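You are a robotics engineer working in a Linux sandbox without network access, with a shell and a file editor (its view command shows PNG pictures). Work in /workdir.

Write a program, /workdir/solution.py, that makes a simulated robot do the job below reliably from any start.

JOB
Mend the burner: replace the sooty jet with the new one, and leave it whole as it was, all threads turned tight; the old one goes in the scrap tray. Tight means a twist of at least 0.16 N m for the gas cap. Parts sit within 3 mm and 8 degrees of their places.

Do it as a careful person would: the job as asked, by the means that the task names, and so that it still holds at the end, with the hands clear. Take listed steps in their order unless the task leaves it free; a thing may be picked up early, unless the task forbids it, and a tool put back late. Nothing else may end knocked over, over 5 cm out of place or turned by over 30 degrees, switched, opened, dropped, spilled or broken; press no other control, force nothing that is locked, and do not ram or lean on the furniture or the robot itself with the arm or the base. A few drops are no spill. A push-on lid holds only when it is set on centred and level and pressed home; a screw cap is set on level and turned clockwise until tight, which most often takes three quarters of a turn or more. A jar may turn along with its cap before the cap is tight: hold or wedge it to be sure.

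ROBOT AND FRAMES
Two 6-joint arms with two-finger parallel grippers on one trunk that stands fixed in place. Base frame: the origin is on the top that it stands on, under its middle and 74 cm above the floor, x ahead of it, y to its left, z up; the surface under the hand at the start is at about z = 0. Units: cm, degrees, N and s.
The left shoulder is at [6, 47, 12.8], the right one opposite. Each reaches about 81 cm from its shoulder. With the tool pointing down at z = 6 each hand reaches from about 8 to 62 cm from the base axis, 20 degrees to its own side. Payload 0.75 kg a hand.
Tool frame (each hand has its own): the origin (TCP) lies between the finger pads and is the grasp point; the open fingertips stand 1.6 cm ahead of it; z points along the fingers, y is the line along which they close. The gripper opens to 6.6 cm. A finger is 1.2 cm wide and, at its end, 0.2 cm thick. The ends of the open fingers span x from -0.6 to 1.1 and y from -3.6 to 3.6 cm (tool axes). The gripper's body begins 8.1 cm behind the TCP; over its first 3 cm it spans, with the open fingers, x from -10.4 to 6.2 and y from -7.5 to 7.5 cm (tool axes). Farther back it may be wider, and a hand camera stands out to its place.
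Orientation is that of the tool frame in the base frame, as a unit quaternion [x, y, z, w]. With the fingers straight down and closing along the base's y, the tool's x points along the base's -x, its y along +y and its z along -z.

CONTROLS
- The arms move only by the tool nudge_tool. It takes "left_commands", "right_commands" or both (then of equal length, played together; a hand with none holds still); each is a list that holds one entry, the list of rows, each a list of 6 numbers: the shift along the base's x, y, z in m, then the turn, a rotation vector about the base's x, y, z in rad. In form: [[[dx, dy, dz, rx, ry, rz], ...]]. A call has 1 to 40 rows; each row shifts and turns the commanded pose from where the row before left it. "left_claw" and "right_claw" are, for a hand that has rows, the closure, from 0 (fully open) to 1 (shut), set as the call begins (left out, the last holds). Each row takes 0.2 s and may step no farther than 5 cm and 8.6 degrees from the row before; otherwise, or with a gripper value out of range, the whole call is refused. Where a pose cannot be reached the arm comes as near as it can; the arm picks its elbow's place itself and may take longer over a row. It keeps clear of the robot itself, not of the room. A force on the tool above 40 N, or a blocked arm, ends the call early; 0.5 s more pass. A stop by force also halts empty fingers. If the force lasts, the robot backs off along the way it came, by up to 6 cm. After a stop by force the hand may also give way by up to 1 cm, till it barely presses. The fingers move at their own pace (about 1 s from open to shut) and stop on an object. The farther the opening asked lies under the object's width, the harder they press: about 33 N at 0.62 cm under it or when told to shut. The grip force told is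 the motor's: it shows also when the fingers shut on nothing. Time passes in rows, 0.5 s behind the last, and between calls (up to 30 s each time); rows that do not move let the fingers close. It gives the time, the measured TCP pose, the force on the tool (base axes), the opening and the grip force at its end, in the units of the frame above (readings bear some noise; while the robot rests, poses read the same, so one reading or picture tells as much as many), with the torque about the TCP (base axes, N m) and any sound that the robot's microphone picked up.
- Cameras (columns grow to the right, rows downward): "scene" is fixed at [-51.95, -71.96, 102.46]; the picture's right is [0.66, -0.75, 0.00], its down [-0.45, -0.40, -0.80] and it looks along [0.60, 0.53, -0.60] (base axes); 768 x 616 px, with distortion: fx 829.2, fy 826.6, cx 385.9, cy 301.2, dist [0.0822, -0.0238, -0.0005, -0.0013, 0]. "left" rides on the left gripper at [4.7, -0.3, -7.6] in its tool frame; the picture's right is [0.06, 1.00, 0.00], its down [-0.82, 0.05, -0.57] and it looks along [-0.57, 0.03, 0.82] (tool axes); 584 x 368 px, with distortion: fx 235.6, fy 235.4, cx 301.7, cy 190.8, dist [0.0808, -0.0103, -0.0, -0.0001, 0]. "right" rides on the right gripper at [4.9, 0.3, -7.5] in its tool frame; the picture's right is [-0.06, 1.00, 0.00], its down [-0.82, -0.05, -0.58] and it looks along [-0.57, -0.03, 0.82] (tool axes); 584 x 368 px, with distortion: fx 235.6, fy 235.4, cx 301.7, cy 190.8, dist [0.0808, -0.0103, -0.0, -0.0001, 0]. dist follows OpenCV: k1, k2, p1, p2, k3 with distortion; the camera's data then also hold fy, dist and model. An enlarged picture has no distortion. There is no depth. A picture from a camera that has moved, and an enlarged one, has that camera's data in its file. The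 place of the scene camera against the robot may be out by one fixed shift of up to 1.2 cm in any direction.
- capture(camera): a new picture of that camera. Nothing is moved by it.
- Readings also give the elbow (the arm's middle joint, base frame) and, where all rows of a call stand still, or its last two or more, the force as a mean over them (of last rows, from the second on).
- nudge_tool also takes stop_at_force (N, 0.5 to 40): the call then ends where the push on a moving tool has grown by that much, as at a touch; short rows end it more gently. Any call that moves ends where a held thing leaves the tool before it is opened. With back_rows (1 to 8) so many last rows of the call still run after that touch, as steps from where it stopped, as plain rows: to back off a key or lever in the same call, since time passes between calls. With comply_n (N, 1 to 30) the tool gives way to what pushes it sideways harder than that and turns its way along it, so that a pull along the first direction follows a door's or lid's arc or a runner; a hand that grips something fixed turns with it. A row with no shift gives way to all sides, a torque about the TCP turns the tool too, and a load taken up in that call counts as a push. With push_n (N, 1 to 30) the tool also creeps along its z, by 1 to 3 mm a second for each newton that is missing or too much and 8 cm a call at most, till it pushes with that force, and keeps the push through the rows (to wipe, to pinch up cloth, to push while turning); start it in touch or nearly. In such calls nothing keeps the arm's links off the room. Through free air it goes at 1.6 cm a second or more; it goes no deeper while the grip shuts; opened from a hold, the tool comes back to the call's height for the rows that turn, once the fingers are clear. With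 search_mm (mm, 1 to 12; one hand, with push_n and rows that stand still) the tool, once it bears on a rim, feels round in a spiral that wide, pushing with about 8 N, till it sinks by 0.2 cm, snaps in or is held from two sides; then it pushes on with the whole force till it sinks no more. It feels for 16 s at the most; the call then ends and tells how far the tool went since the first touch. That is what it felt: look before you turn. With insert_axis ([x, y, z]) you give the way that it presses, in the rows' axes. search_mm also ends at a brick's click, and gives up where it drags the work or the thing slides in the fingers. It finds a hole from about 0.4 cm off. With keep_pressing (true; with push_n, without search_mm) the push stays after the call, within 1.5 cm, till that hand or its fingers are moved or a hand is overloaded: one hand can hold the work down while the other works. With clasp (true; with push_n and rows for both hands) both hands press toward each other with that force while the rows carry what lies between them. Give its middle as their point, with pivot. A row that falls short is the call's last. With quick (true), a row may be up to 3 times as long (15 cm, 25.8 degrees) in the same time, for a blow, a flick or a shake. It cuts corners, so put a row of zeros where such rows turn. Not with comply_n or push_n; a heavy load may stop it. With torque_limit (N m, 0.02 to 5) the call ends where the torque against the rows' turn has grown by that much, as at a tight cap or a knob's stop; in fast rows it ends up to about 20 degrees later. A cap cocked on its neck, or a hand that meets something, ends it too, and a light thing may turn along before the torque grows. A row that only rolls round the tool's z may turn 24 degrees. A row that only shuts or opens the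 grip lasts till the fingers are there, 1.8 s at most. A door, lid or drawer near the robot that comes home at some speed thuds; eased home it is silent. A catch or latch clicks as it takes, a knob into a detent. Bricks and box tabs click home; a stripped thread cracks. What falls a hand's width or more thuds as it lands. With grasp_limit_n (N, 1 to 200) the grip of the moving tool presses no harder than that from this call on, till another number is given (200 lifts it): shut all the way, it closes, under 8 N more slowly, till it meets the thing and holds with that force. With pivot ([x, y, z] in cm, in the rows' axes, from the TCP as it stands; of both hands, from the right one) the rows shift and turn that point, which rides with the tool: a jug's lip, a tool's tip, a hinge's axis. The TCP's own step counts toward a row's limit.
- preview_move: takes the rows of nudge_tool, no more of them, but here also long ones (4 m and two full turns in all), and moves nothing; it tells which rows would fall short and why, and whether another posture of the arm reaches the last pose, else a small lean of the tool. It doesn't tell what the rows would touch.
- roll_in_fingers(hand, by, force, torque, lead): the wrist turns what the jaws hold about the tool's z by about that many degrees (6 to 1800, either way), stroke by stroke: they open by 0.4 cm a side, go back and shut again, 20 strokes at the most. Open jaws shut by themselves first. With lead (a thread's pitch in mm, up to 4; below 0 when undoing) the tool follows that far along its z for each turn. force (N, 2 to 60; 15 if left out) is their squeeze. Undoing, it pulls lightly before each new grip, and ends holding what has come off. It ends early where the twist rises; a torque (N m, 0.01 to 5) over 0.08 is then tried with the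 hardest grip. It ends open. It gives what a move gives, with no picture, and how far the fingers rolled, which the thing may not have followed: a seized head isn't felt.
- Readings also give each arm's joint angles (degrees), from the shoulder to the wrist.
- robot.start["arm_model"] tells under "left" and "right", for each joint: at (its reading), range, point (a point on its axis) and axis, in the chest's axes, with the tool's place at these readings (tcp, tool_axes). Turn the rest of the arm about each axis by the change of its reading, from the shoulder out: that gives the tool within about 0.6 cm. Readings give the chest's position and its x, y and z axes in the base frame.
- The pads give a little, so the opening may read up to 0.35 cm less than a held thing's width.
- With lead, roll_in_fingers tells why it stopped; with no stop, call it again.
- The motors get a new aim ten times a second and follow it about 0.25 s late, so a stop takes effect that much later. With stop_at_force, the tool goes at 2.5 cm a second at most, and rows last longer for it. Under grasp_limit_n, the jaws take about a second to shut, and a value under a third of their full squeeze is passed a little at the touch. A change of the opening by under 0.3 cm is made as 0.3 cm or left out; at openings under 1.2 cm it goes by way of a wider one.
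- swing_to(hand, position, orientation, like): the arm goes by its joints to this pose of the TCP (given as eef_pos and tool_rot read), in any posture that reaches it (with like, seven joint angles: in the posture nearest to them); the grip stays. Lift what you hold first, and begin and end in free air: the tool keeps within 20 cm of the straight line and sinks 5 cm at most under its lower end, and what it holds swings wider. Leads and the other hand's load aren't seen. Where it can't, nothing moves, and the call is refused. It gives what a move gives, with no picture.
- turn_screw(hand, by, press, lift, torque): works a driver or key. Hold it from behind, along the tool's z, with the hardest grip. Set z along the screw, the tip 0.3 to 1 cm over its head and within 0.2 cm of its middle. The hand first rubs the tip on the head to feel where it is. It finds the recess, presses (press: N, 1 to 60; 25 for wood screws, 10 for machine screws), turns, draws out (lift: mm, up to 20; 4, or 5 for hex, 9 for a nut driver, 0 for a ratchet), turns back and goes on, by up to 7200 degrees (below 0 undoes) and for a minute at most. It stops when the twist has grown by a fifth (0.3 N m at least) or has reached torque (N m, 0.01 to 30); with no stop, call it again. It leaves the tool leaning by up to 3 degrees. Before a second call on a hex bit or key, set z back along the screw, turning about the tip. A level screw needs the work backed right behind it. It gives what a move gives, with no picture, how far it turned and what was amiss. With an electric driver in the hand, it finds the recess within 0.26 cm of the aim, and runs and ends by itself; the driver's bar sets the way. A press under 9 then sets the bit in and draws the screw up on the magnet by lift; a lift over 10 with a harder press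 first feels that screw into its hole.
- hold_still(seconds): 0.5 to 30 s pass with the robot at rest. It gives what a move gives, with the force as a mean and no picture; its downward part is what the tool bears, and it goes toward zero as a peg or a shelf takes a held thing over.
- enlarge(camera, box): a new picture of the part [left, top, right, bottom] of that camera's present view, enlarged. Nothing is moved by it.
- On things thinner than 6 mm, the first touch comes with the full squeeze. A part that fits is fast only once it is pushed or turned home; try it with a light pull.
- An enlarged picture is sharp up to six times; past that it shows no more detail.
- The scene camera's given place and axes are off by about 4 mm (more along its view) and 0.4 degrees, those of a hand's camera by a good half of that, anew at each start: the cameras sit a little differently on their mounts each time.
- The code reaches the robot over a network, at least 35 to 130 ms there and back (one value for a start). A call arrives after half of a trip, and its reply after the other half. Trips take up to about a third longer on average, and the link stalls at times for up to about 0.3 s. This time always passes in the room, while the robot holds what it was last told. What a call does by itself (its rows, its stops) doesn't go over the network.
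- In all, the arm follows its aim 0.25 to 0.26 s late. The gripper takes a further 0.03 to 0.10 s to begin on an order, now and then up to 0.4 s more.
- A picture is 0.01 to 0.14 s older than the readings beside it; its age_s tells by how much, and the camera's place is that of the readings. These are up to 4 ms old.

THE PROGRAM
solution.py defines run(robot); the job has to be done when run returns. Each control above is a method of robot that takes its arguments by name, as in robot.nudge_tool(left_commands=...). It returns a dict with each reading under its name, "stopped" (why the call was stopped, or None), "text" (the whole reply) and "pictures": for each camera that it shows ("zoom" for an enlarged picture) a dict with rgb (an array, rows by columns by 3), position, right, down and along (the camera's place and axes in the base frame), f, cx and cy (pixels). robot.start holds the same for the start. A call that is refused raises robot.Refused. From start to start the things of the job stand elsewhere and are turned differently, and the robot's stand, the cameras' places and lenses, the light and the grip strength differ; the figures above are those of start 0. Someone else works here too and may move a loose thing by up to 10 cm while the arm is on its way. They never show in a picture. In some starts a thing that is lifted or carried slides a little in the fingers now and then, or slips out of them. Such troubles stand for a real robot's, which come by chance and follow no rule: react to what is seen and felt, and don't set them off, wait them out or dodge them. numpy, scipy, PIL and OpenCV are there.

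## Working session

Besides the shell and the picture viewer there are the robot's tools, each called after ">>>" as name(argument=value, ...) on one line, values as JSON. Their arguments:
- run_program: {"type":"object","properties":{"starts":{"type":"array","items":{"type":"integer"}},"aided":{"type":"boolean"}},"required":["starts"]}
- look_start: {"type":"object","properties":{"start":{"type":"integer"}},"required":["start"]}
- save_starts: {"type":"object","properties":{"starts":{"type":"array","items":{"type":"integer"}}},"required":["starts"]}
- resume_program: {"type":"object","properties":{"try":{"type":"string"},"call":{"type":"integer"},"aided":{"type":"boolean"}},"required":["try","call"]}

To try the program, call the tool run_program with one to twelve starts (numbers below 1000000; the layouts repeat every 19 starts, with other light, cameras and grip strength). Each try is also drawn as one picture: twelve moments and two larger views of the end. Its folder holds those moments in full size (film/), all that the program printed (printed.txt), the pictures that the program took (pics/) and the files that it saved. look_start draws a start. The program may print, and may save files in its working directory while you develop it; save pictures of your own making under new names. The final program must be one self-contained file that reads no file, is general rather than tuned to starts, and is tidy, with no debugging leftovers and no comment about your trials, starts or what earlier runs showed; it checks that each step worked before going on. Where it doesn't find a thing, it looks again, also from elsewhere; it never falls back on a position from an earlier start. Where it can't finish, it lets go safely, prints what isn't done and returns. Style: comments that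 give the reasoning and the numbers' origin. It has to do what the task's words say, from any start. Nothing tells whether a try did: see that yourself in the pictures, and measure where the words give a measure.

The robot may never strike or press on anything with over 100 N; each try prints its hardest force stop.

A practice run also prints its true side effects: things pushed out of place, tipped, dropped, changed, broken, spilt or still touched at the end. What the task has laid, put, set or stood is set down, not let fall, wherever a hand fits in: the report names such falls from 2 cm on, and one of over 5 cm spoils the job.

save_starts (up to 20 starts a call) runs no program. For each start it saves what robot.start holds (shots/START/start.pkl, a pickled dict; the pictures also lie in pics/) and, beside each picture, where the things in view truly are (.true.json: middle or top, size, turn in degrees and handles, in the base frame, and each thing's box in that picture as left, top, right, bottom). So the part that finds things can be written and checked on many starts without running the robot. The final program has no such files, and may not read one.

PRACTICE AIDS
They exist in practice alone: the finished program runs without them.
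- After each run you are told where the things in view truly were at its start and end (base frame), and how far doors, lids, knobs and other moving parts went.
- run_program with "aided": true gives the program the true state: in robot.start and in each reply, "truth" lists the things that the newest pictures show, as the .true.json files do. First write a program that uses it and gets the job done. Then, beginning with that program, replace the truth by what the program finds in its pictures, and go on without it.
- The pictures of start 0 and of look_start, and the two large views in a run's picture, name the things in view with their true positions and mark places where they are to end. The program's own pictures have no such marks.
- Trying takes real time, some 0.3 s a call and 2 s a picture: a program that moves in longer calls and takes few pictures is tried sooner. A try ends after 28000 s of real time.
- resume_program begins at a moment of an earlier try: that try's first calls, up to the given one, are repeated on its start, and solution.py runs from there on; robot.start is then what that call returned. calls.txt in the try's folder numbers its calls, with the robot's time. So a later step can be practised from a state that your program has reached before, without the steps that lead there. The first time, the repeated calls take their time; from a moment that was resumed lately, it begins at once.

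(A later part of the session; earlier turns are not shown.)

```bash
cd /workdir; cp solution.py my/old/final_v2.py; cp -r src my/old/src_v6; sed -n 1,620p solution.py
```

```text
"""Mends the burner: takes off the gas cap and the filter, swaps the sooty jet for the new one, puts
the filter back and screws the cap on tight.

The arms' readings are some degrees off and their joints sag and stick, while the holes leave a
millimetre of play or less. So each arm's errors are first learned from views of the bolted burner,
and before each grasp or insertion the part and its seat are measured with the camera of the very
hand that does it. A part is looked at again once it has been let go; one that has slipped or been
moved is sought and taken anew.
"""
import cv2
import numpy as np
from scipy.optimize import least_squares
from scipy.spatial import ConvexHull
from scipy.spatial.transform import Rotation

# ------------------------------------------------------------------------------------------------
# Geometry. Poses are 4 x 4 matrices; lengths are in cm and angles in degrees unless said otherwise.
# ------------------------------------------------------------------------------------------------
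X, Y, Z = np.eye(3)


def unit(v):
    v = np.asarray(v, float)
    return v / np.maximum(np.linalg.norm(v, axis=-1, keepdims=True), 1e-12)


def turn(axis, degrees):
    return Rotation.from_rotvec(unit(axis) * np.radians(degrees)).as_matrix()


def pose(position=(0, 0, 0), axes=np.eye(3)):
    T = np.eye(4)
    T[:3, :3], T[:3, 3] = axes, position
    return T


def inv(T):
    return pose(-T[:3, :3].T @ T[:3, 3], T[:3, :3].T)


def apply(T, points):
    return np.asarray(points, float) @ T[:3, :3].T + T[:3, 3]


def shifted(T, by):
    """One pose or an array of them, shifted."""
    T = T.copy()
    T[..., :3, 3] += by
    return T


def backed(T, cm):
    """One pose or an array of them, drawn back along its z."""
    return shifted(T, -cm * T[..., :3, 2])


def rotvec(R):
    """The turn of a rotation matrix (or of a pose), in radians."""
    return Rotation.from_matrix(R[:3, :3]).as_rotvec()


def turned(T, by, about):
    """T turned by a rotation vector (radians) about a point."""
    R = Rotation.from_rotvec(by).as_matrix()
    return pose(about - R @ about, R) @ T


def angle(a, b):
    return float(np.degrees(np.arccos(np.clip(unit(a) @ unit(b), -1, 1))))


def swing(a, b):
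    """The smallest rotation that takes direction a to direction b."""
    axis = np.cross(a, b)
    if np.linalg.norm(axis) < 1e-9:
        axis = np.cross(a, X if abs(unit(a)[0]) < 0.9 else Y)
    return turn(axis, angle(a, b))


def respun(T, towards):
    """T spun about its z so that its y points as nearly as it can in a direction."""
    x = unit(np.cross(towards, T[:3, 2]))
    return pose(T[:3, 3], np.c_[x, np.cross(T[:3, 2], x), T[:3, 2]])


def spun(poses, degrees):
    """Each of some poses at each of some spins about its z."""
    return np.asarray(poses)[:, None] @ np.array([pose(axes=turn(Z, spin)) for spin in degrees])


def heading(v):
    return float(np.degrees(np.arctan2(v[1], v[0])))


# ------------------------------------------------------------------------------------------------
# Seeing. A thing is a list of convex pieces. Its pose is found by laying the outlines of these
# pieces on the colour edges of a picture.
# ------------------------------------------------------------------------------------------------

# Typical colours (RGB), read off pictures. Only the steps from one to another are used, which hold
# under any colour cast and brightness.
COLOURS = {
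    "table": (108, 133, 108), "red": (122, 73, 68), "steel": (128, 130, 132), "iron": (60, 61, 60),
    "hole": (28, 28, 28), "brass": (126, 105, 54), "copper": (142, 94, 66), "soot": (49, 48, 45),
    "finger": (50, 51, 51), "wood": (150, 122, 86), "paper": (182, 186, 178),
}
MATERIALS = list(COLOURS)
FINGER = MATERIALS.index("finger")
# Brightness, red against green, yellow against blue. Brightness counts less: it varies with shading.
OPPONENT = np.array([[0.13, 0.13, 0.13], [1.0, -1.0, 0.0], [0.4, 0.4, -0.8]], np.float32)
TINTS = np.array(list(COLOURS.values()), float) @ OPPONENT.T
SHADE = 0.6     # of its light is left to a surface that is turned away or lies under the hand


class Cone:
    """A cut cone or cylinder along z. With outline=False it only hides what lies behind it."""

    def __init__(self, material, z0, z1, r0, r1=None, at=(0.0, 0.0), outline=True):
        self.material, self.outline = MATERIALS.index(material), outline
        self.z0, self.z1, self.r0, self.r1 = z0, z1, r0, r0 if r1 is None else r1
        self.at = np.array([*at, 0.0])
        self.slope = (self.r1 - self.r0) / (z1 - z0)
        self.middle = self.at + Z * (z0 + z1) / 2

    def raised(self, by):
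        return Cone(MATERIALS[self.material], self.z0 + by, self.z1 + by, self.r0, self.r1)

    def hit(self, eye, rays):
        """How far along each ray it is met; inf for a miss."""
        o = eye - self.at
        dz = np.where(np.abs(rays[:, 2]) < 1e-9, 1e-9, rays[:, 2])
        ends = np.array([(self.z0 - o[2]) / dz, (self.z1 - o[2]) / dz])
        near, far = np.maximum(ends.min(0), 0), ends.max(0)
        r, dr = self.r0 + self.slope * (o[2] - self.z0), self.slope * dz
        a = rays[:, 0] ** 2 + rays[:, 1] ** 2 - dr ** 2 + 1e-12
        b = rays[:, :2] @ o[:2] - r * dr
        c = o[:2] @ o[:2] - r * r
        real = b * b - a * c > 0
        root = np.sqrt(np.where(real, b * b - a * c, 0))
        t = np.where((near <= far) & ((a * near + 2 * b) * near + c <= 0), near, np.inf)
        for side in ((-b - root) / a, (-b + root) / a):
            t = np.where(real & (side >= near) & (side <= far), np.minimum(t, side), t)
        return t

    def gap(self, points):
        """How far points are from it, taking it at its widest; below 0 inside."""
        out = np.hypot(points[..., 0] - self.at[0], points[..., 1] - self.at[1]) - max(self.r0, self.r1)
        up = np.maximum(self.z0 - points[..., 2], points[..., 2] - self.z1)
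        return np.hypot(np.maximum(out, 0), np.maximum(up, 0)) + np.minimum(np.maximum(out, up), 0)

    def edges(self, eye, step):
        """Points on its two rims and on its two side outlines, with the directions of these lines."""
        points, along = [], []
        for z, r in [(self.z0, self.r0), (self.z1, self.r1)][int(self.z1 - self.z0 < 0.02):]:
            w = np.linspace(0, 2 * np.pi, max(12, int(2 * np.pi * r / step)), endpoint=False)
            points.append(np.c_[r * np.cos(w), r * np.sin(w), np.full(len(w), z)])
            along.append(np.c_[-np.sin(w), np.cos(w), 0 * w])
        o = eye - self.at
        cosine = (self.r0 + self.slope * (o[2] - self.z0)) / max(np.hypot(o[0], o[1]), 1e-9)
        n = int((self.z1 - self.z0) / step + 0.5)
        if abs(cosine) < 1 and n:
            z = self.z0 + (np.arange(n) + 0.5) / n * (self.z1 - self.z0)
            r = self.r0 + self.slope * (z - self.z0)
            for w in np.arctan2(o[1], o[0]) + np.array([1, -1]) * np.arccos(cosine):
                points.append(np.c_[r * np.cos(w), r * np.sin(w), z])
                along.append(np.tile([self.slope * np.cos(w), self.slope * np.sin(w), 1], (n, 1)))
        return np.vstack(points) + self.at, unit(np.vstack(along))


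class Hull:
    """The convex hull of some corners; lines are the pairs of corners whose edges are looked for."""

    def __init__(self, material, corners, lines=()):
        self.material, self.outline = MATERIALS.index(material), len(lines) > 0
        self.corners, self.lines = np.array(corners, float), lines
        self.middle = self.corners.mean(0)
        self.planes = np.unique(ConvexHull(self.corners).equations.round(9), axis=0)

    def hit(self, eye, rays):
        rate = rays @ self.planes[:, :3].T
        rate = np.where(np.abs(rate) < 1e-9, 1e-9, rate)
        t = -(self.planes[:, :3] @ eye + self.planes[:, 3]) / rate
        near = np.maximum(np.where(rate < 0, t, -np.inf).max(1), 0)
        return np.where(near <= np.where(rate > 0, t, np.inf).min(1), near, np.inf)

    def gap(self, points):
        """How far points are from it at least; below 0 inside."""
        return (points @ self.planes[:, :3].T + self.planes[:, 3]).max(-1)

    def edges(self, eye, step):
        points, along = [], []
        for i, j in self.lines:
            d = self.corners[j] - self.corners[i]
            n = max(1, int(np.linalg.norm(d) / step + 0.5))
            points.append(self.corners[i] + ((np.arange(n) + 0.5) / n)[:, None] * d)
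            along.append(np.tile(unit(d), (n, 1)))
        return np.vstack(points), np.vstack(along)


def prism(material, polygon, z0, z1, outline=True):
    n = len(polygon)
    lines = [pair for i in range(n) for pair in ((i, (i + 1) % n), (n + i, n + (i + 1) % n), (i, n + i))]
    return Hull(material, [(x, y, z) for z in (z0, z1) for x, y in polygon], lines if outline else ())


def box(material, x0, x1, y0, y1, z0, z1, outline=True):
    return prism(material, [(x0, y0), (x1, y0), (x1, y1), (x0, y1)], z0, z1, outline)


def hexagon(material, flats, z0, z1, at=(0.0, 0.0)):
    """A hexagonal prism, so wide across its flats, with corners along x."""
    w = np.radians(np.arange(0, 360, 60))
    return prism(material, np.c_[np.cos(w), np.sin(w)] * flats / 3 ** 0.5 + at, z0, z1)


def hole(z, r, at=(0.0, 0.0), material="hole"):
    return Cone(material, z - 0.01, z + 0.005, r, at=at)


class Picture:
    """A picture with its lens and its camera's pose (x right, y down, z along the view)."""

    def __init__(self, data):
        self.rgb = np.asarray(data["rgb"])
        self.size = np.array(self.rgb.shape[1::-1])
        self.f = np.array([data["f"], data.get("fy", data["f"])], float)
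        self.centre = np.array([data["cx"], data["cy"]], float)
        self.k1, self.k2 = np.asarray(data.get("dist", (0, 0)), float)[:2]
        axes = Rotation.from_matrix(np.array([data["right"], data["down"], data["along"]], float).T)
        self.camera = pose(data["position"], axes.as_matrix())
        self.smooth = cv2.GaussianBlur(self.rgb.astype(np.float32), (0, 0), 0.8)
        self.tint = self.smooth @ OPPONENT.T

    @property
    def eye(self):
        return self.camera[:3, 3]

    def depth(self, points):
        return (points - self.eye) @ self.camera[:3, 2]

    def bulge(self, flat):
        r2 = np.minimum((flat ** 2).sum(-1, keepdims=True), 4)
        return 1 + self.k1 * r2 + self.k2 * r2 ** 2

    def project(self, points):
        local = (points - self.eye) @ self.camera[:3, :3]
        flat = local[..., :2] / np.maximum(local[..., 2:], 1e-3)
        return flat * self.bulge(flat) * self.f + self.centre

    def rays(self, pixels):
        """The ways from the eye through pixels, each as long as one unit of depth."""
        flat = seen = (np.asarray(pixels, float) - self.centre) / self.f
        for _ in range(6):
            flat = seen / self.bulge(flat)
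        return np.concatenate([flat, np.ones_like(flat[..., :1])], -1) @ self.camera[:3, :3].T

    def shows(self, points, margin=4):
        pixels = self.project(points)
        return (self.depth(points) > 1) & ((pixels >= margin) & (pixels < self.size - margin)).all(-1)

    def tint_at(self, pixels):
        return cv2.remap(self.tint, pixels.astype(np.float32), None, cv2.INTER_LINEAR,
                         borderMode=cv2.BORDER_REPLICATE)


def hues(rgb):
    """Red and blue against green, and brightness, as logarithms: the light only adds to these."""
    r, g, b = np.moveaxis(np.log(np.asarray(rgb, np.float32) + 8), -1, 0)
    return np.stack([r - g, b - g, g], -1)


def likeness(picture, *materials):
    """For each material, a map of how surely a pixel shows it. The green of the bench sets the
    white balance; after that a hue still varies by about a tenth, and brightness by a third."""
    seen = hues(picture.smooth)
    green = (seen[..., 0] < -0.04) & (seen[..., 1] < -0.08)
    if green.any():
        seen += hues(COLOURS["table"]) - np.median(seen[green], axis=0)
    odds = {name: np.exp(-0.5 * (((seen - hues(rgb)) / np.float32([0.12, 0.1, 0.3])) ** 2).sum(-1))
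            for name, rgb in COLOURS.items() if name not in ("iron", "hole", "finger", "steel")}
    return [odds[name] / (sum(odds.values()) + 0.02) for name in materials]


def sample(picture, image, points):
    """The values of an image at the pixels of a table of points; 0 where these are out of view."""
    pixels = picture.project(points).astype(np.float32)
    return cv2.remap(image, pixels, None, cv2.INTER_LINEAR) * picture.shows(points)


def cast(scene, eye, rays):
    """Depth and material of what each ray from the eye meets first among (pieces, pose) pairs."""
    depth, material = np.full(len(rays), np.inf), np.zeros(len(rays), int)
    for pieces, T in scene:
        origin, local = apply(inv(T), eye), rays @ T[:3, :3]
        for piece in pieces:
            t = piece.hit(origin, local)
            material[t < depth] = piece.material
            depth = np.minimum(depth, t)
    return depth, material


class Outline:
    """The points of a thing's edges that should show in a picture, each with its step in colour
    for the thing in the light and in shade."""

    def __init__(self, picture, pieces, T, others=(), spacing=5.0):
        self.picture = picture
        eye = apply(inv(T), picture.eye)
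        points, along = map(np.vstack, zip(*(
            piece.edges(eye, spacing * np.linalg.norm(piece.middle - eye) / picture.f[0])
            for piece in pieces if piece.outline)))
        keep = picture.shows(apply(T, points))
        self.points, self.along = points[keep], along[keep]
        pixels, normals = self.place(T)
        rays = picture.rays(np.vstack([pixels - 1.5 * normals, pixels + 1.5 * normals]))
        depth, material = (a.reshape(2, -1) for a in cast([(pieces, T), *others], picture.eye, rays))
        # An edge shows if neither side is covered by something nearer, one side is its own surface,
        # and the step between them stands out of a picture's grain.
        own = picture.depth(apply(T, self.points))
        tints = TINTS[material]
        dimmed = tints * np.where(depth == depth.min(0), SHADE, 1)[..., None]
        steps = np.stack([tints[1] - tints[0], dimmed[1] - dimmed[0]], 1)
        keep = np.abs(depth.min(0) - own) < 0.25 + 12 * own / picture.f[0]
        keep &= np.linalg.norm(steps[:, 0], axis=1) > 11
        if pieces[0].material != FINGER:    # next to a finger a part lies in deep shade
            keep &= (material != FINGER).all(0)
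        self.points, self.along, self.steps = self.points[keep], self.along[keep], unit(steps[keep])

    def rise(self, changes):
        """How much of each point's changes in tint goes the expected way."""
        return (changes @ self.steps.swapaxes(1, 2)).max(-1)

    def place(self, T):
        """The pixels of the points, and the outline's normals there."""
        pixels = self.picture.project(apply(T, self.points))
        d = unit(self.picture.project(apply(T, self.points + 0.01 * self.along)) - pixels)
        return pixels, np.c_[-d[:, 1], d[:, 0]]
< truncated lines 338-354 >
...* np.exp(-0.5 * (offsets[1:-1] / reach) ** 2), 1)
        before, top, after = (s[np.arange(len(s)), best + k] for k in (-1, 0, 1))
        fine = np.clip(0.5 * (before - after) / np.minimum(before - 2 * top + after, -1e-6), -0.5, 0.5)
        worth = np.clip((peaks[np.arange(len(s)), best - 1] - 0.04) / 0.14, 0, 1)
        return pixels + (offsets[best] + fine)[:, None] * normals, normals, worth


class Fit:
    """A fitted pose, and the share of the expected outline that was found where that pose puts it.
    Of two poses that both fit, the one that explains more edges has more weight."""

    def __init__(self, T, support=0.0, points=0):
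        self.pose, self.support, self.weight = T, support, points * (support - 0.5)


def fit(picture, pieces, T, pivot, prior, others, reaches):
    """Refines the pose T of a thing, seeking its edges within each of some reaches (pixels) in turn.
    prior(T) gives what else is known of the pose, as misfits in standard deviations; pivot is the
    thing's point to turn about."""
    for reach in reaches:
        outline = Outline(picture, pieces, T, others)
        if len(outline.points) <= 15:       # too few to settle six unknowns
            return Fit(T)
        pixels, normals, worth = outline.match(T, reach)

        def misfit(T):
            return ((picture.project(apply(T, outline.points)) - pixels) * normals).sum(1)

        def moved(x):
            return shifted(turned(T, x[3:], apply(T, pivot)), x[:3])

        # Gauss-Newton steps, in which points that miss by more than a shrinking scale count less and less.
        for scale in np.array([1.0, 0.7, 0.5, 0.35]) * reach:
            r, p = misfit(T), prior(T)
            probes = [moved(1e-4 * e) for e in np.eye(6)]
            J = np.array([misfit(q) - r for q in probes]).T / 1e-4
            Jp = np.array([prior(q) - p for q in probes]).T / 1e-4
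            # Neighbouring points err together, so each counts as if it were good to 2 pixels.
            w = worth / (1 + (r / scale) ** 2) ** 2 / 4
            T = moved(-np.linalg.solve(J.T * w @ J + Jp.T @ Jp + 1e-6 * np.eye(6), J.T @ (w * r) + Jp.T @ p))
    return Fit(T, np.mean(np.minimum(2 * worth, 1) * (np.abs(misfit(T)) < 1.5)), len(worth))


def near(T0, pivot, cm, degrees):
    """A prior that keeps a thing near T0; cm and degrees may be given for each of its own axes."""
    back = inv(T0)

    def prior(T):
        return np.r_[(apply(back @ T, pivot) - pivot) / cm, np.degrees(rotvec(back @ T)) / degrees]
    return prior


def slide(picture, pieces, T, pivot, cm, others=(), level=False):
    """Slides a thing's whole outline over the picture, by up to cm, and gives the two poses at which
    it lies best on the picture's edges, with their scores. With level the thing keeps its height."""
    outline = Outline(picture, pieces, T, others, spacing=8.0)
    if len(outline.points) < 10:
        return []
    pixels, normals = outline.place(T)
    middle = apply(T, pivot)
    stride = max(1, round(cm * picture.f[0] / picture.depth(middle) / 14))
    steps = np.arange(-14, 15) * stride
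    at = pixels[:, None] + np.stack(np.meshgrid(steps, steps), -1).reshape(1, -1, 2)
    ahead, behind = (picture.tint_at(at + k * (1 + stride) * normals[:, None]) for k in (1, -1))
    rise = outline.rise(ahead - behind) / ((ahead + behind)[..., 0] / 2 + 8)
    score = np.clip(rise, -0.2, 0.6).mean(0).reshape(len(steps), -1).astype(np.float32)
    rows, columns = np.nonzero(score >= cv2.dilate(score, np.ones((5, 5))))
    found = []
    for k in np.argsort(-score[rows, columns])[:2]:
        ray = picture.rays(picture.project(middle) + steps[[columns[k], rows[k]]])
        depth = (middle[2] - picture.eye[2]) / min(ray[2], -0.1) if level else picture.depth(middle)
        found.append((score[rows[k], columns[k]], shifted(T, picture.eye + depth * ray - middle)))
    return found


def best_fit(picture, pieces, pivot, guesses, others, reach, level=False, tries=2):
    """The best fit from some guesses (pose, its spread in cm, its spread in degrees), each of which may
    be off by reach (cm)."""
    guesses = [(T0, near(T0, pivot, *spread)) for T0, *spread in guesses]
    slid = [(score, T, prior) for T0, prior in guesses
            for score, T in slide(picture, pieces, T0, pivot, reach, others, level)]
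    starts = [start[1:] for start in sorted(slid, key=lambda start: -start[0])[:tries]]
    fits = []
    # Sliding and a long reach may both catch on a parallel edge nearby, so a second round does with less.
    for starts, reaches in ((starts, (12, 8, 6, 4, 3, 3)), (starts[:2] + guesses[:1], (6, 4, 3, 3))):
        fits += [fit(picture, pieces, T, pivot, prior, others, reaches) for T, prior in starts]
        best = max(fits, key=lambda found: found.weight, default=Fit(guesses[0][0]))
        if best.support > 0.8:
            break
    return best


# ------------------------------------------------------------------------------------------------
# The things, with sizes measured from enlarged pictures. The burner's frame has its origin on the
# bench under the tube, z up, and the red bracket towards +x. Each loose part has its origin in the
# middle of its lower end and z along its axis.
# ------------------------------------------------------------------------------------------------
FOOT_TOP, NECK_TOP = 0.5, 13.88
BURNER = [
    box("red", -3.48, 4.99, -6.0, 6.0, 0.06, FOOT_TOP),
    hexagon("steel", 1.11, 0.5, 0.92, (0.81, 4.63)), hexagon("steel", 1.11, 0.5, 0.92, (0.81, -4.63)),
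    Cone("iron", 0.52, 3.74, 1.47, 1.34), Cone("iron", 3.74, 8.25, 1.09), Cone("red", 5.5, 7.22, 1.6),
    box("red", 3.0, 3.57, -1.34, 1.34, 0.5, 7.31), box("red", 1.0, 3.0, -0.6, 0.6, 5.5, 7.2, outline=False),
    Cone("iron", 8.25, 9.2, 1.45), Cone("iron", 9.2, 10.87, 1.45, 2.76), Cone("iron", 10.87, 11.77, 2.76),
    hole(11.77, 2.3), box("steel", -1.1, 1.1, -2.7, 2.7, 11.77, 12.21),
    Cone("steel", 12.21, 13.72, 1.08), Cone("steel", 13.72, NECK_TOP, 1.08, 0.98), hole(NECK_TOP, 0.615),
]

# The height of the cap's lower rim when it is screwed home and when it rests on the thread's start,
# and how far it sinks with each turn.
CAP_SEATED, CAP_LOOSE, PITCH = 12.74, 13.32, 0.15
CAP = [Cone("brass", 0, 1.61, 1.45), Cone("brass", 1.61, 4.33, 1.62), Cone("brass", 4.33, 4.44, 1.5),
       Cone("brass", 4.44, 4.58, 1.5, 1.31), Cone("steel", 4.58, 5.47, 0.6), Cone("steel", 5.47, 6.07, 0.6, 0.45)]

JET_HEAD, JET_LENGTH = 3.61, 5.02       # where the hexagon begins and ends, from the nose


def jet_shape(material):
    return [Cone(material, 0, 0.28, 0.18, 0.295), Cone(material, 0.28, 1.29, 0.295),
            Cone(material, 1.29, 1.7, 0.295, 0.495), Cone(material, 1.7, JET_HEAD, 0.495),
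            hexagon(material, 1.6, JET_HEAD, JET_LENGTH), hole(JET_LENGTH, 0.43)]


NEW_JET, OLD_JET = jet_shape("brass"), jet_shape("soot")

SPIGOT, FILTER_LENGTH = 0.7, 2.23
FILTER = [Cone("steel", 0, 0.08, 0.32, 0.4), Cone("steel", 0.08, SPIGOT, 0.4), Cone("copper", SPIGOT, 2.09, 0.785),
          Cone("copper", 2.09, FILTER_LENGTH, 0.785, 0.68)]

# The wooden rack that is bolted to the bench; its origin lies under its middle hole.
RACK_TOP = 4.38
RACK = [box("wood", -2, 2, -7.52, 7.52, 0, RACK_TOP), box("iron", -1.16, 1.16, -9.73, 9.73, 0, 0.25),
        hole(RACK_TOP, 0.605, (0, 5.02)), hole(RACK_TOP, 0.49), hole(RACK_TOP, 0.605, (0, -5.02))]

# The tray's corners and edges are rounded; it has a label on the wall towards -x.
TRAY_FLOOR = 0.4
RIM = np.array([(x * a, y * b) for x, y in ((1, 1), (-1, 1), (-1, -1), (1, -1))
                for a, b in ((4.93, 5.85), (4.35, 6.43))[::x * y]])
LABEL = Hull("paper", [(x, y, z) for x in (-4.98, -4.8) for y in (-3.54, 3.54) for z in (0.6, 2.25)],
             [(0, 1), (1, 3), (3, 2), (2, 0)])
TRAY = [prism("red", 0.94 * RIM, 0, TRAY_FLOOR), LABEL] + [
    prism("red", (a, b, 0.94 * b, 0.94 * a), TRAY_FLOOR, 2.8) for a, b in zip(RIM, np.roll(RIM, 1, 0))]

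# The leaflet stands like a tent, with its print towards -x.
TENT_FOOT, TENT_TOP = 10.5, 29.0
LEAFLET = [Hull("paper", [(x, y, z) for y in (-21, 21) for x, z in ((-TENT_FOOT, 0), (0, TENT_TOP), (TENT_FOOT, 0))])]


def fingers(opening):
    """The two fingers in the tool's frame. Only the edges of their tips are looked for."""
    def section(z, x0, x1, y0, y1):
        return [(x1, y0, z), (x0, y0, z), (x0, y1, z), (x1, y1, z)]

    tip, root = section(1.6, -0.07, 0.93, -0.01, 0.15), section(-1, -1.01, 1.43, 0.25, 1.35)
    back = section(-5, -2.46, 2.5, 0.66, 3.3)
    return [Hull("finger", (np.array(corners) + Y * opening / 2) * (1, side, 1), lines) for side in (1, -1)
            for corners, lines in ((tip + root, [(0, 1), (1, 5), (0, 3), (3, 7)]), (root + back, ()))]


# ------------------------------------------------------------------------------------------------
# Moving. A posture is six angles: waist, shoulder, elbow, forearm roll, wrist pitch and tool roll.
# The elbow is always up and the wrist always bent the same way, so a tool pose has one posture
# and a straight line between two postures never passes the wrist's singular place.
# ------------------------------------------------------------------------------------------------
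def euler(axes, degrees):
    degrees = np.asarray(degrees, float)
    R = Rotation.from_euler(axes, degrees.reshape(-1, len(axes)), degrees=True).as_matrix()
    return R.reshape(*degrees.shape[:-1], 3, 3)


class Chain:
    """An arm's kinematics in the base frame, for one posture or for an array of them."""
    STRAIGHT = turn(Y, 90)      # the tool's axes in the forearm's, with the wrist straight

    def __init__(self, model, chest):
        joints = [0, 1, 3, 4, 5, 6]         # of the seven readings the third is no joint
        self.range = np.array(model["range"], float)[joints]
        self.range[4, 0] = 10               # the wrist stays bent the one way
        _, self.shoulder, elbow, _, wrist, _ = np.array(model["point"])[joints] + chest
        links = np.diff([self.shoulder, elbow, wrist, model["tcp"] + chest], axis=0)
        self.upper, self.fore, self.hand = np.linalg.norm(links, axis=1)
        # How steeply the upper arm rises when the shoulder reads 0; the forearm then stands upright.
        ahead = np.cross(model["axis"][1], Z)
        self.rise = heading((links[0] @ ahead, links[0][2])) + model["at"][1]
        self.set_errors(np.zeros(18))

    def set_errors(self, errors):
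        """Six joint offsets, then a shift and a turn of the arm's foot, then the same of its tool."""
        self.offsets = errors[:6]
        self.foot = shifted(turned(np.eye(4), np.radians(errors[9:12]), self.shoulder), errors[6:9])
        self.tip = shifted(turned(np.eye(4), np.radians(errors[15:]), np.zeros(3)), errors[12:15])

    def links(self, q):
        """The elbow, the wrist and the tool's pose."""
        q = q + self.offsets
        upper = euler("ZY", np.stack([q[..., 0], q[..., 1] - self.rise], -1))
        fore = euler("ZY", np.stack([q[..., 0], q[..., 1] + q[..., 2] - 90], -1))
        elbow = self.shoulder + self.upper * upper[..., 0]
        wrist = elbow + self.fore * fore[..., 0]
        T = np.tile(np.eye(4), (*q.shape[:-1], 1, 1))
        T[..., :3, :3] = fore @ euler("XYX", q[..., 3:]) @ self.STRAIGHT
        T[..., :3, 3] = wrist + self.hand * T[..., :3, 2]
        return apply(self.foot, elbow), apply(self.foot, wrist), self.foot @ T @ self.tip

    def forward(self, q):
        return self.links(q)[2]

    def solve(self, T):
        """The posture for a tool pose. Out of reach it is stretched, and slack() is below 0."""
        T = inv(self.foot) @ T @ inv(self.tip)
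        x, y, z = np.moveaxis(T[..., :3, 3] - self.hand * T[..., :3, 2] - self.shoulder, -1, 0)
        cosine = (x * x + y * y + z * z - self.upper ** 2 - self.fore ** 2) / (2 * self.upper * self.fore)
        bend = np.arccos(np.clip(cosine, -1, 1))
        rise = np.arctan2(z, np.hypot(x, y)) + np.arctan2(self.fore * np.sin(bend),
                                                          self.upper + self.fore * np.cos(bend))
        waist, rise, bend = np.degrees([np.arctan2(y, x), rise, bend])
        fore = euler("ZY", np.stack([waist, bend - rise], -1))
        wrist = Rotation.from_matrix((fore.swapaxes(-1, -2) @ T[..., :3, :3] @ self.STRAIGHT.T).reshape(-1, 3, 3))
        return np.concatenate([np.stack([waist, self.rise - rise, bend + 90 - self.rise], -1),
                               wrist.as_euler("XYX", degrees=True).reshape(*waist.shape, 3)], -1) - self.offsets

    def levers(self, q):
        """The lever (cm) that the hand's weight has on each joint."""
        def height(q):
            return self.forward(q)[..., 2, :] @ (0, 0, -10, 1)
        return (height(q[..., None, :] + 0.01 * np.eye(6)) - height(q)[..., None]) / np.radians(0.01)

    def slack(self, q):
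        """Degrees to the nearest joint stop, to a nearly straight wrist or to a nearly straight elbow."""
        ends = np.minimum(q - self.range[:, 0], self.range[:, 1] - q).min(-1)
        return np.minimum(ends, q[..., 2] - (90 - self.rise) - 12)

    def balls(self, q, hand):
        """Centres and radii of balls that cover the arm; hand holds the balls that ride on the tool."""
        elbow, wrist, T = self.links(q)
        riding = hand[:, :3] @ T[..., :3, :3].swapaxes(-1, -2) + T[..., None, :3, 3]
        share = np.linspace(0, 1, 7)[:, None]
        upper = self.shoulder + share[4:] * (elbow - self.shoulder)[..., None, :]
        fore = elbow[..., None, :] + share[1:] * (wrist - elbow)[..., None, :]
        return np.concatenate([riding, upper, fore], -2), np.r_[hand[:, 3], [6.0] * 3, [5.0] * 6]


def hand_balls(opening):
    """x, y, z and radius of balls that cover the hand as the task gives its size. The radii hold a margin
    for the error of the readings, which grows from nothing at the fingertips to about 1 cm at the body."""
    finger = [(x, opening / 2 + y, z, r) for x, y, z, r in (
        (-0.5, 0.1, 1.5, 0.1), (0.2, 0.1, 1.5, 0.1), (0.85, 0.1, 1.5, 0.1), (-0.4, 0.3, 0.5, 0.3),
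        (0.85, 0.3, 0.5, 0.3), (-0.4, 0.75, -0.8, 0.7), (0.9, 0.75, -0.8, 0.7), (-0.7, 1.3, -2.8, 1.3),
        (1.0, 1.3, -2.8, 1.3), (-1.0, 1.8, -5.2, 2.1), (1.1, 1.8, -5.2, 2.1), (-1.0, 2.0, -7.5, 2.4),
        (1.1, 2.0, -7.5, 2.4))]
    rail = [(x, y, -9.8, 2.6) for x in (-1.5, 1.5) for y in (-5.9, -3, 0, 3, 5.9)]
    motor = [(0, 0, z, 4.2) for z in (-13, -16.5)]
    cameras = [(5.0, 0, -8.2, 2.4), (3, 0, -10.5, 2.2), (-8.8, 0, -11.6, 3.7), (-5, 0, -13, 3.0)]
    return np.array(finger + [(x, -y, z, r) for x, y, z, r in finger] + rail + motor + cameras)


def gaps(centres, radii, scene):
    """How far each ball is from the bench and from a list of (pieces, pose)."""
    gap = centres[..., 2].copy()
    for pieces, T in scene:
        local = apply(inv(T), centres)
        for piece in pieces:
            np.minimum(gap, piece.gap(local), out=gap)
    return gap - radii


def difference(T, T0):
```

>>> run_program(starts=[600,601,602,603,604,605,606,607,608,609,610,611])

```text
start 600: the program ran to its end; ended at 644 s after 322 calls; force stops 0; side effects: none; picture: runs/045_start600/film.png
truly, at the start (base frame, cm): new jet middle [16.9, 0.9, 0.6], turned 80.0 degrees; gas cap middle [27.0, 2.0, 15.8], turned -90.0 degrees; scrap tray top [27.0, 38.0, 0.4], turned -90.0 degrees; scrap tray middle [27.0, 38.0, 1.4], turned -90.0 degrees
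truly, at the end (base frame, cm): gas cap middle [27.0, 2.0, 15.8], turned 86.0 degrees; sooty jet middle [27.0, 38.3, 1.0], turned -100.0 degrees; scrap tray top [27.0, 38.0, 0.4], turned -90.0 degrees; scrap tray middle [27.0, 38.0, 1.4], turned -90.0 degrees
truly, parts that move: ball valve lever turns from 90 (shut) to 0 (open) degrees: 0 at the start, 0 to 0 on the way, 0 at the end
The burner is mended, and the sooty jet lies in the scrap tray.

start 601: the program ran to its end; ended at 577 s after 301 calls; force stops 0; side effects: none; picture: runs/045_start601/film.png
truly, at the start (base frame, cm): new jet middle [9.3, -15.1, 0.6], turned 160.0 degrees; gas cap middle [22.0, -13.0, 15.8], turned -90.0 degrees; scrap tray top [22.0, 23.0, 0.4], turned -90.0 degrees; leaflet middle [52.6, -16.8, 13.3], turned -91.0 degrees; scrap tray middle [22.0, 23.0, 1.4], turned -90.0 degrees
truly, at the end (base frame, cm): gas cap middle [22.0, -13.0, 15.8], turned 49.0 degrees; sooty jet middle [22.1, 23.0, 1.0], turned 170.0 degrees; scrap tray top [22.0, 23.0, 0.4], turned -90.0 degrees; scrap tray middle [22.0, 23.0, 1.4], turned -90.0 degrees; leaflet middle [52.6, -16.8, 13.3], turned -91.0 degrees
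truly, parts that move: ball valve lever turns from 90 (shut) to 0 (open) degrees: 0 at the start, 0 to 0 on the way, 0 at the end
The burner is mended, and the sooty jet lies in the scrap tray.

start 602: the program ran to its end; ended at 607 s after 292 calls; force stops 0; side effects: none; picture: runs/045_start602/film.png
truly, at the start (base frame, cm): new jet middle [15.6, -13.1, 0.6], turned 36.0 degrees; gas cap middle [22.0, -3.0, 15.8], turned -90.0 degrees; scrap tray top [22.0, 33.0, 0.4], turned -90.0 degrees; leaflet middle [49.3, -6.4, 13.3], turned -107.0 degrees; scrap tray middle [22.0, 33.0, 1.4], turned -90.0 degrees
truly, at the end (base frame, cm): gas cap middle [22.0, -3.0, 15.8], turned 29.0 degrees; sooty jet middle [21.9, 33.4, 1.0], turned -101.0 degrees; scrap tray top [22.0, 33.0, 0.4], turned -90.0 degrees; scrap tray middle [22.0, 33.0, 1.4], turned -90.0 degrees; ball valve lever middle [63.3, -57.0, 4.8], turned to 0.0 degrees (shut 90.0, open 0.0)
truly, parts that move: ball valve lever turns from 90 (shut) to 0 (open) degrees: 0 at the start, 0 to 0 on the way, 0 at the end
The burner is mended, and the sooty jet lies in the scrap tray.

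start 603: the program ran to its end; ended at 530 s after 283 calls; force stops 0; side effects: none; picture: runs/045_start603/film.png
truly, at the start (base frame, cm): new jet middle [14.3, -26.2, 0.6], turned -65.0 degrees; gas cap middle [22.0, -3.0, 15.8], turned -90.0 degrees; scrap tray top [22.0, 33.0, 0.4], turned -90.0 degrees; scrap tray middle [22.0, 33.0, 1.4], turned -90.0 degrees; leaflet middle [59.4, -14.1, 13.3], turned -81.0 degrees
truly, at the end (base frame, cm): gas cap middle [22.0, -3.0, 15.8], turned 32.0 degrees; sooty jet middle [22.4, 33.1, 1.0], turned 172.0 degrees; scrap tray top [22.0, 33.0, 0.4], turned -90.0 degrees; scrap tray middle [22.0, 33.0, 1.4], turned -90.0 degrees; ball valve lever middle [63.2, -57.0, 4.8], turned to 0.0 degrees (shut 90.0, open 0.0)
truly, parts that move: ball valve lever turns from 90 (shut) to 0 (open) degrees: 0 at the start, 0 to 0 on the way, 0 at the end
The burner is mended, and the sooty jet lies in the scrap tray.

start 604: the program ran to its end; ended at 495 s after 265 calls; force stops 0; side effects: none; picture: runs/045_start604/film.png
truly, at the start (base frame, cm): new jet middle [12.3, -28.2, 0.6], turned -144.0 degrees; gas cap middle [22.0, -13.0, 15.8], turned -90.0 degrees; scrap tray top [22.0, 23.0, 0.4], turned -90.0 degrees; leaflet middle [51.8, -21.8, 13.3], turned -102.0 degrees; scrap tray middle [22.0, 23.0, 1.4], turned -90.0 degrees
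truly, at the end (base frame, cm): gas cap middle [22.0, -13.0, 15.8], turned 43.0 degrees; sooty jet middle [21.4, 23.0, 1.0], turned 96.0 degrees; scrap tray top [22.0, 23.0, 0.4], turned -90.0 degrees; scrap tray middle [22.0, 23.0, 1.4], turned -90.0 degrees; leaflet middle [51.8, -21.8, 13.3], turned -102.0 degrees
The burner is mended, and the sooty jet lies in the scrap tray.

start 605: the program ran to its end; ended at 557 s after 294 calls; force stops 0; side effects: none; picture: runs/045_start605/film.png
truly, at the start (base frame, cm): new jet middle [34.4, -9.0, 0.6], turned -150.0 degrees; gas cap middle [22.0, -8.0, 15.8], turned -90.0 degrees; scrap tray top [22.0, 28.0, 0.4], turned -90.0 degrees; scrap tray middle [22.0, 28.0, 1.4], turned -90.0 degrees; leaflet middle [61.4, -6.3, 13.3], turned -98.0 degrees
truly, at the end (base frame, cm): gas cap middle [22.0, -8.0, 15.8], turned 51.0 degrees; sooty jet middle [21.6, 27.9, 1.0], turned 96.0 degrees; scrap tray top [22.0, 28.0, 0.4], turned -90.0 degrees; scrap tray middle [22.0, 28.0, 1.4], turned -90.0 degrees
The burner is mended, and the sooty jet lies in the scrap tray.

start 606: the program ran to its end; ended at 592 s after 290 calls; force stops 0; side effects: none; picture: runs/045_start606/film.png
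truly, at the start (base frame, cm): new jet middle [32.5, -28.0, 0.6], turned 160.0 degrees; gas cap middle [27.0, -8.0, 15.8], turned -90.0 degrees; scrap tray top [27.0, 28.0, 0.4], turned -90.0 degrees; scrap tray middle [27.0, 28.0, 1.4], turned -90.0 degrees; leaflet middle [63.5, -9.3, 13.3], turned -107.0 degrees
truly, at the end (base frame, cm): gas cap middle [27.0, -8.0, 15.8], turned 29.0 degrees; sooty jet middle [27.3, 28.1, 1.0], turned 169.0 degrees; scrap tray top [27.0, 28.0, 0.4], turned -90.0 degrees; scrap tray middle [27.0, 28.0, 1.4], turned -90.0 degrees
The burner is mended, and the sooty jet lies in the scrap tray.

start 607: the program ran to its end; ended at 654 s after 318 calls; force stops 0; side effects: none; picture: runs/045_start607/film.png
truly, at the start (base frame, cm): new jet middle [11.6, -27.2, 0.6], turned -87.0 degrees; gas cap middle [22.0, 2.0, 15.8], turned -90.0 degrees; scrap tray top [22.0, 38.0, 0.4], turned -90.0 degrees; leaflet middle [50.0, -0.2, 13.3], turned -76.0 degrees; scrap tray middle [22.0, 38.0, 1.4], turned -90.0 degrees; ball valve lever middle [63.2, -52.0, 4.8], turned to 0.0 degrees (shut 90.0, open 0.0)
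truly, at the end (base frame, cm): gas cap middle [22.0, 2.0, 15.8], turned 63.0 degrees; sooty jet middle [21.5, 38.0, 1.0], turned -11.0 degrees; scrap tray top [22.0, 38.0, 0.4], turned -90.0 degrees; scrap tray middle [22.0, 38.0, 1.4], turned -90.0 degrees; ball valve lever middle [63.2, -52.0, 4.8], turned to 0.0 degrees (shut 90.0, open 0.0)
truly, parts that move: ball valve lever turns from 90 (shut) to 0 (open) degrees: 0 at the start, 0 to 0 on the way, 0 at the end
The burner is mended, and the sooty jet lies in the scrap tray.

start 608: the program ran to its end; ended at 625 s after 311 calls; force stops 0; side effects: none; picture: runs/045_start608/film.png
truly, at the start (base frame, cm): new jet middle [24.2, -4.5, 1.0], turned 98.0 degrees; gas cap middle [27.0, 2.0, 15.8], turned -90.0 degrees; scrap tray top [27.0, 38.0, 0.4], turned -90.0 degrees; scrap tray middle [27.0, 38.0, 1.4], turned -90.0 degrees; leaflet middle [52.1, 1.7, 13.3], turned -92.0 degrees
truly, at the end (base frame, cm): gas cap middle [27.0, 2.0, 15.8], turned 31.0 degrees; sooty jet middle [27.0, 38.4, 1.0], turned -101.0 degrees; scrap tray top [27.0, 38.0, 0.4], turned -90.0 degrees; scrap tray middle [27.0, 38.0, 1.4], turned -90.0 degrees
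truly, parts that move: ball valve lever turns from 90 (shut) to 0 (open) degrees: 0 at the start, 0 to 0 on the way, 0 at the end
The burner is mended, and the sooty jet lies in the scrap tray.

start 609: the program ran to its end; ended at 534 s after 278 calls; force stops 0; side effects: none; picture: runs/045_start609/film.png
truly, at the start (base frame, cm): new jet middle [44.5, -18.5, 0.6], turned -82.0 degrees; gas cap middle [27.0, 2.0, 15.8], turned -90.0 degrees; scrap tray top [27.0, 38.0, 0.4], turned -90.0 degrees; scrap tray middle [27.0, 38.0, 1.4], turned -90.0 degrees; leaflet middle [63.1, 10.3, 13.3], turned -96.0 degrees
truly, at the end (base frame, cm): gas cap middle [27.0, 2.0, 15.8], turned 15.0 degrees; sooty jet middle [26.9, 37.5, 1.0], turned -174.0 degrees; scrap tray top [27.0, 38.0, 0.4], turned -90.0 degrees; scrap tray middle [27.0, 38.0, 1.4], turned -90.0 degrees
The burner is mended, and the sooty jet lies in the scrap tray.

start 610: the program ran to its end; ended at 536 s after 281 calls; force stops 0; side effects: none; picture: runs/045_start610/film.png
truly, at the start (base frame, cm): new jet middle [25.0, -37.4, 0.6], turned 81.0 degrees; gas cap middle [22.0, -8.0, 15.8], turned -90.0 degrees; scrap tray top [22.0, 28.0, 0.4], turned -90.0 degrees; scrap tray middle [22.0, 28.0, 1.4], turned -90.0 degrees; leaflet middle [56.8, 1.5, 13.3], turned -77.0 degrees
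truly, at the end (base frame, cm): gas cap middle [22.0, -8.0, 15.8], turned 76.0 degrees; sooty jet middle [22.3, 27.8, 1.0], turned 169.0 degrees; scrap tray top [22.0, 28.0, 0.4], turned -90.0 degrees; scrap tray middle [22.0, 28.0, 1.4], turned -90.0 degrees
truly, parts that move: ball valve lever turns from 90 (shut) to 0 (open) degrees: 0 at the start, 0 to 0 on the way, 0 at the end
The burner is mended, and the sooty jet lies in the scrap tray.

start 611: the program ran to its end; ended at 559 s after 272 calls; force stops 0; side effects: none; picture: runs/045_start611/film.png
truly, at the start (base frame, cm): new jet middle [16.7, -12.5, 0.6], turned 83.0 degrees; gas cap middle [22.0, 2.0, 15.8], turned -90.0 degrees; scrap tray top [22.0, 38.0, 0.4], turned -90.0 degrees; scrap tray middle [22.0, 38.0, 1.4], turned -90.0 degrees; ball valve lever middle [63.2, -52.0, 4.8], turned to 0.0 degrees (shut 90.0, open 0.0)
truly, at the end (base frame, cm): gas cap middle [22.0, 2.0, 15.8], turned 83.0 degrees; sooty jet middle [22.2, 37.9, 1.0], turned 172.0 degrees; scrap tray top [22.0, 38.0, 0.4], turned -90.0 degrees; scrap tray middle [22.0, 38.0, 1.4], turned -90.0 degrees; ball valve lever middle [63.2, -52.0, 4.8], turned to 0.0 degrees (shut 90.0, open 0.0)
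truly, parts that move: ball valve lever turns from 90 (shut) to 0 (open) degrees: 0 at the start, 0 to 0 on the way, 0 at the end
The burner is mended, and the sooty jet lies in the scrap tray.
```

```bash
cd /workdir; cat my/pat.py; sed -i 's#runs/0[0-9][0-9]_\*#runs/045_*#' my/pat.py; python3 my/pat.py; ls runs/045_start600 runs/045_start600/film; cat runs/045_start600/printed.txt
```

```text
import sys,re,glob
for d in sorted(glob.glob('runs/038_*')):
    L=[l.split() for l in open(d+'/calls.txt')]
    s=''.join({'nudge_tool':'n','capture':'c','enlarge':'e','hold_still':'h'}.get(l[3],'?') for l in L)
    print(d,len(s),L[-1][1]); print('  ',s[60:])
runs/045_start600 322 643.8
   cncncncncncnncennennnnnnnnnnnnnnnnnnnnnnnnnnneennnnnnennnnennneeennnnneennnnnnnneennneennnnnnneennnnennennnnnneennnneeneennneennnnnneeennnennhnneeeneeennnecncnennennnnneennnnnnenhnneeneennennnnnnnnnnnnnnnnnnnnnnnnnnnnnnneennennnnnnnnnnnnnnnnnnnnnnnnnnnnnnncnceen
runs/045_start601 301 577.2
   ennnnnnnnnnnnnnnnnnnnnnnnnneennnnnnennnnnenneeennnnnnneennnneennneennnnnneennnnennnennnnnneennnneeneenneennnnneeennnnneeeneeennennnnnnennnnneennnnnneeneennennnnnnnnnnnnnnnnnnnnnneennennnnnnnnnnnnnnnnnnnnnnnnnnnnnnnnnnnnnnnnnnnnnnnnnnncnnceen
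runs/045_start602 292 607.1
   nnnnnnnnnnnnnnnnnneennnnnnennnnenneeennnnnneennnnnnneennneennnnnneennnnennnennnnnnnnneennnnneeneenneennnnneeennnnnneeeneeennennnnnneennnnenhnneeneennennnnnnnnnnnnnnnnnnnnnnnnnneennennnnnnnnnnnnnnnnnnnnnnnnnnnnnnnnnnnnnnnnnnnncnnceen
runs/045_start603 283 530.0
   nnnnnnnnnnnnnnnnnneennnnnennnnenneeennnnnnneennnnnneennneennnnneennnnennnennnnnneennnneeneenneennnnnneeennnnnnnneeeneeennennnnnneennnnenhnneeneennennnnnnnnnnnnnnnnnnnnnnnnnneennennnnnnnnnnnnnnnnnnnnnnnnnnnnnnnnnnnnnncnnceen
runs/045_start604 265 495.2
   nnnnnnnnnnnnnnnneennnnnnennnnenneeennnnneennnnneennneennnnnneennnnennnennnnnnnneennnneeneenneennnnneeennnnneeeneeennennnnneennnenhnneeneennennnnnnnnnnnnnnnnnnnnnnnnneennennnnnnnnnnnnnnnnnnnnnnnnnnnncnnceen
runs/045_start605 294 557.1
   ennnnnnnnnnnnnnnnnnnnnnnneennnnnnennnnenneeennnnneennnneennneennnnneennnnennnennnnnneennnnnnnneeneenneennnnnneeennnnnneeeneeennennnnnnneennnenhnneeneennennnnnnnnnnnnnnnnnnnnnnnnnneennennnnnnnnnnnnnnnnnnnnnnnnnnnnnnnnnnnnnnnnnnncnnceen
runs/045_start606 290 591.6
   nnnnnnnnnnnnnnnnnnneennnnnennnnenneeennnnnnneennnneennneennnnnneennnnennnennnnnneennnneeneenneennnnnnneeennnneeeneeennennnnneennnnnnennhenneennenhennhnneeneennennnnnnnnnnnnnnnnnnnnnnneennennnnnnnnnnnnnnnnnnnnnnnnnnnnnnnnnnncnnceen
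runs/045_start607 318 654.0
   nnnnnnnnnnnnnnnnnneennnnnnennnnennneeennnnneennnneennneennnnhnneenneennnnneeneennnnennnennnnnnnneennnnnnnneeneenneennnnnneeennnnennhnneeeneeennnennnnnnneennnnnnenhnneeneennennnnnnnnnnnnnnnnnnnnnnnnneennennnnnnnnnnnnnnnnnnnnnnnnnnnnnnnnnnnnnnnnnnnnnnnnncnceen
runs/045_start608 311 625.2
   ncnncncncnccnnceecncnecnncennennnnnnnnnnnnnnnnnnnnnnnnneennnnnnennnnennneeennnnneennnneennneennnnnneennnnenneennneennnnnneennnneeneenneennnnneeennnennhnneeeneeennnennnnneennnennhenneennnnenhnneeneennennnnnnnnnnnnnnnnnnnnnnneennennnnnnnnnnnnnnnnncnceen
runs/045_start609 278 533.8
   nnnnnnnnnnnnnnnneennnnnennnnennneeennnnneennnneennneennnnneennnnennnennnnnneennnneeneenneennnnneeennennhnneeeneeennnennnnneennnenhnneeneennennnnnnnnnnnnnnnnnnnnnnneennennnnnnnnnnnnnnnnnnnnnnnnnnnnnnnnnnnnnnnnnnnncnceen
runs/045_start610 281 535.5
   nnnnnnnnnnnnnnnnnnneennnnnennnnenneeennnnnneennnnnnenneennneennnnneennnnennneennnnnneeneennnneeneenneennnnnnneeennnnnnnneeeneeennennnnneennnnnenhnneeneennennnnnnnnnnnnnnnnnnnnnneennennnnnnnnnnnnnnnnnnnnnnnnnnnnnnnncnnceen
runs/045_start611 272 558.6
   nnnnnnnnnnnnnnnnnneennnnnnennnnennneeennnnnneennnneennneennnnneennnnennennnnnnnneennnneeneennneennnnnneeennenneeeneeennnennnnnneennnnenhenhnneeneennennnnnnnnnnnnnnnnnnnnnnnneennennnnnnnnnnnnnnnnnnnnnnnnnnnncnceen
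runs/045_start600:
calls.txt
film
film.png
pics
printed.txt
solution.py

runs/045_start600/film:
00_0s.png
01_17s.png
02_65s.png
03_83s.png
04_115s.png
05_147s.png
06_222s.png
07_281s.png
08_402s.png
09_474s.png
10_621s.png
11_644s.png
The burner is mended, and the sooty jet lies in the scrap tray.
```

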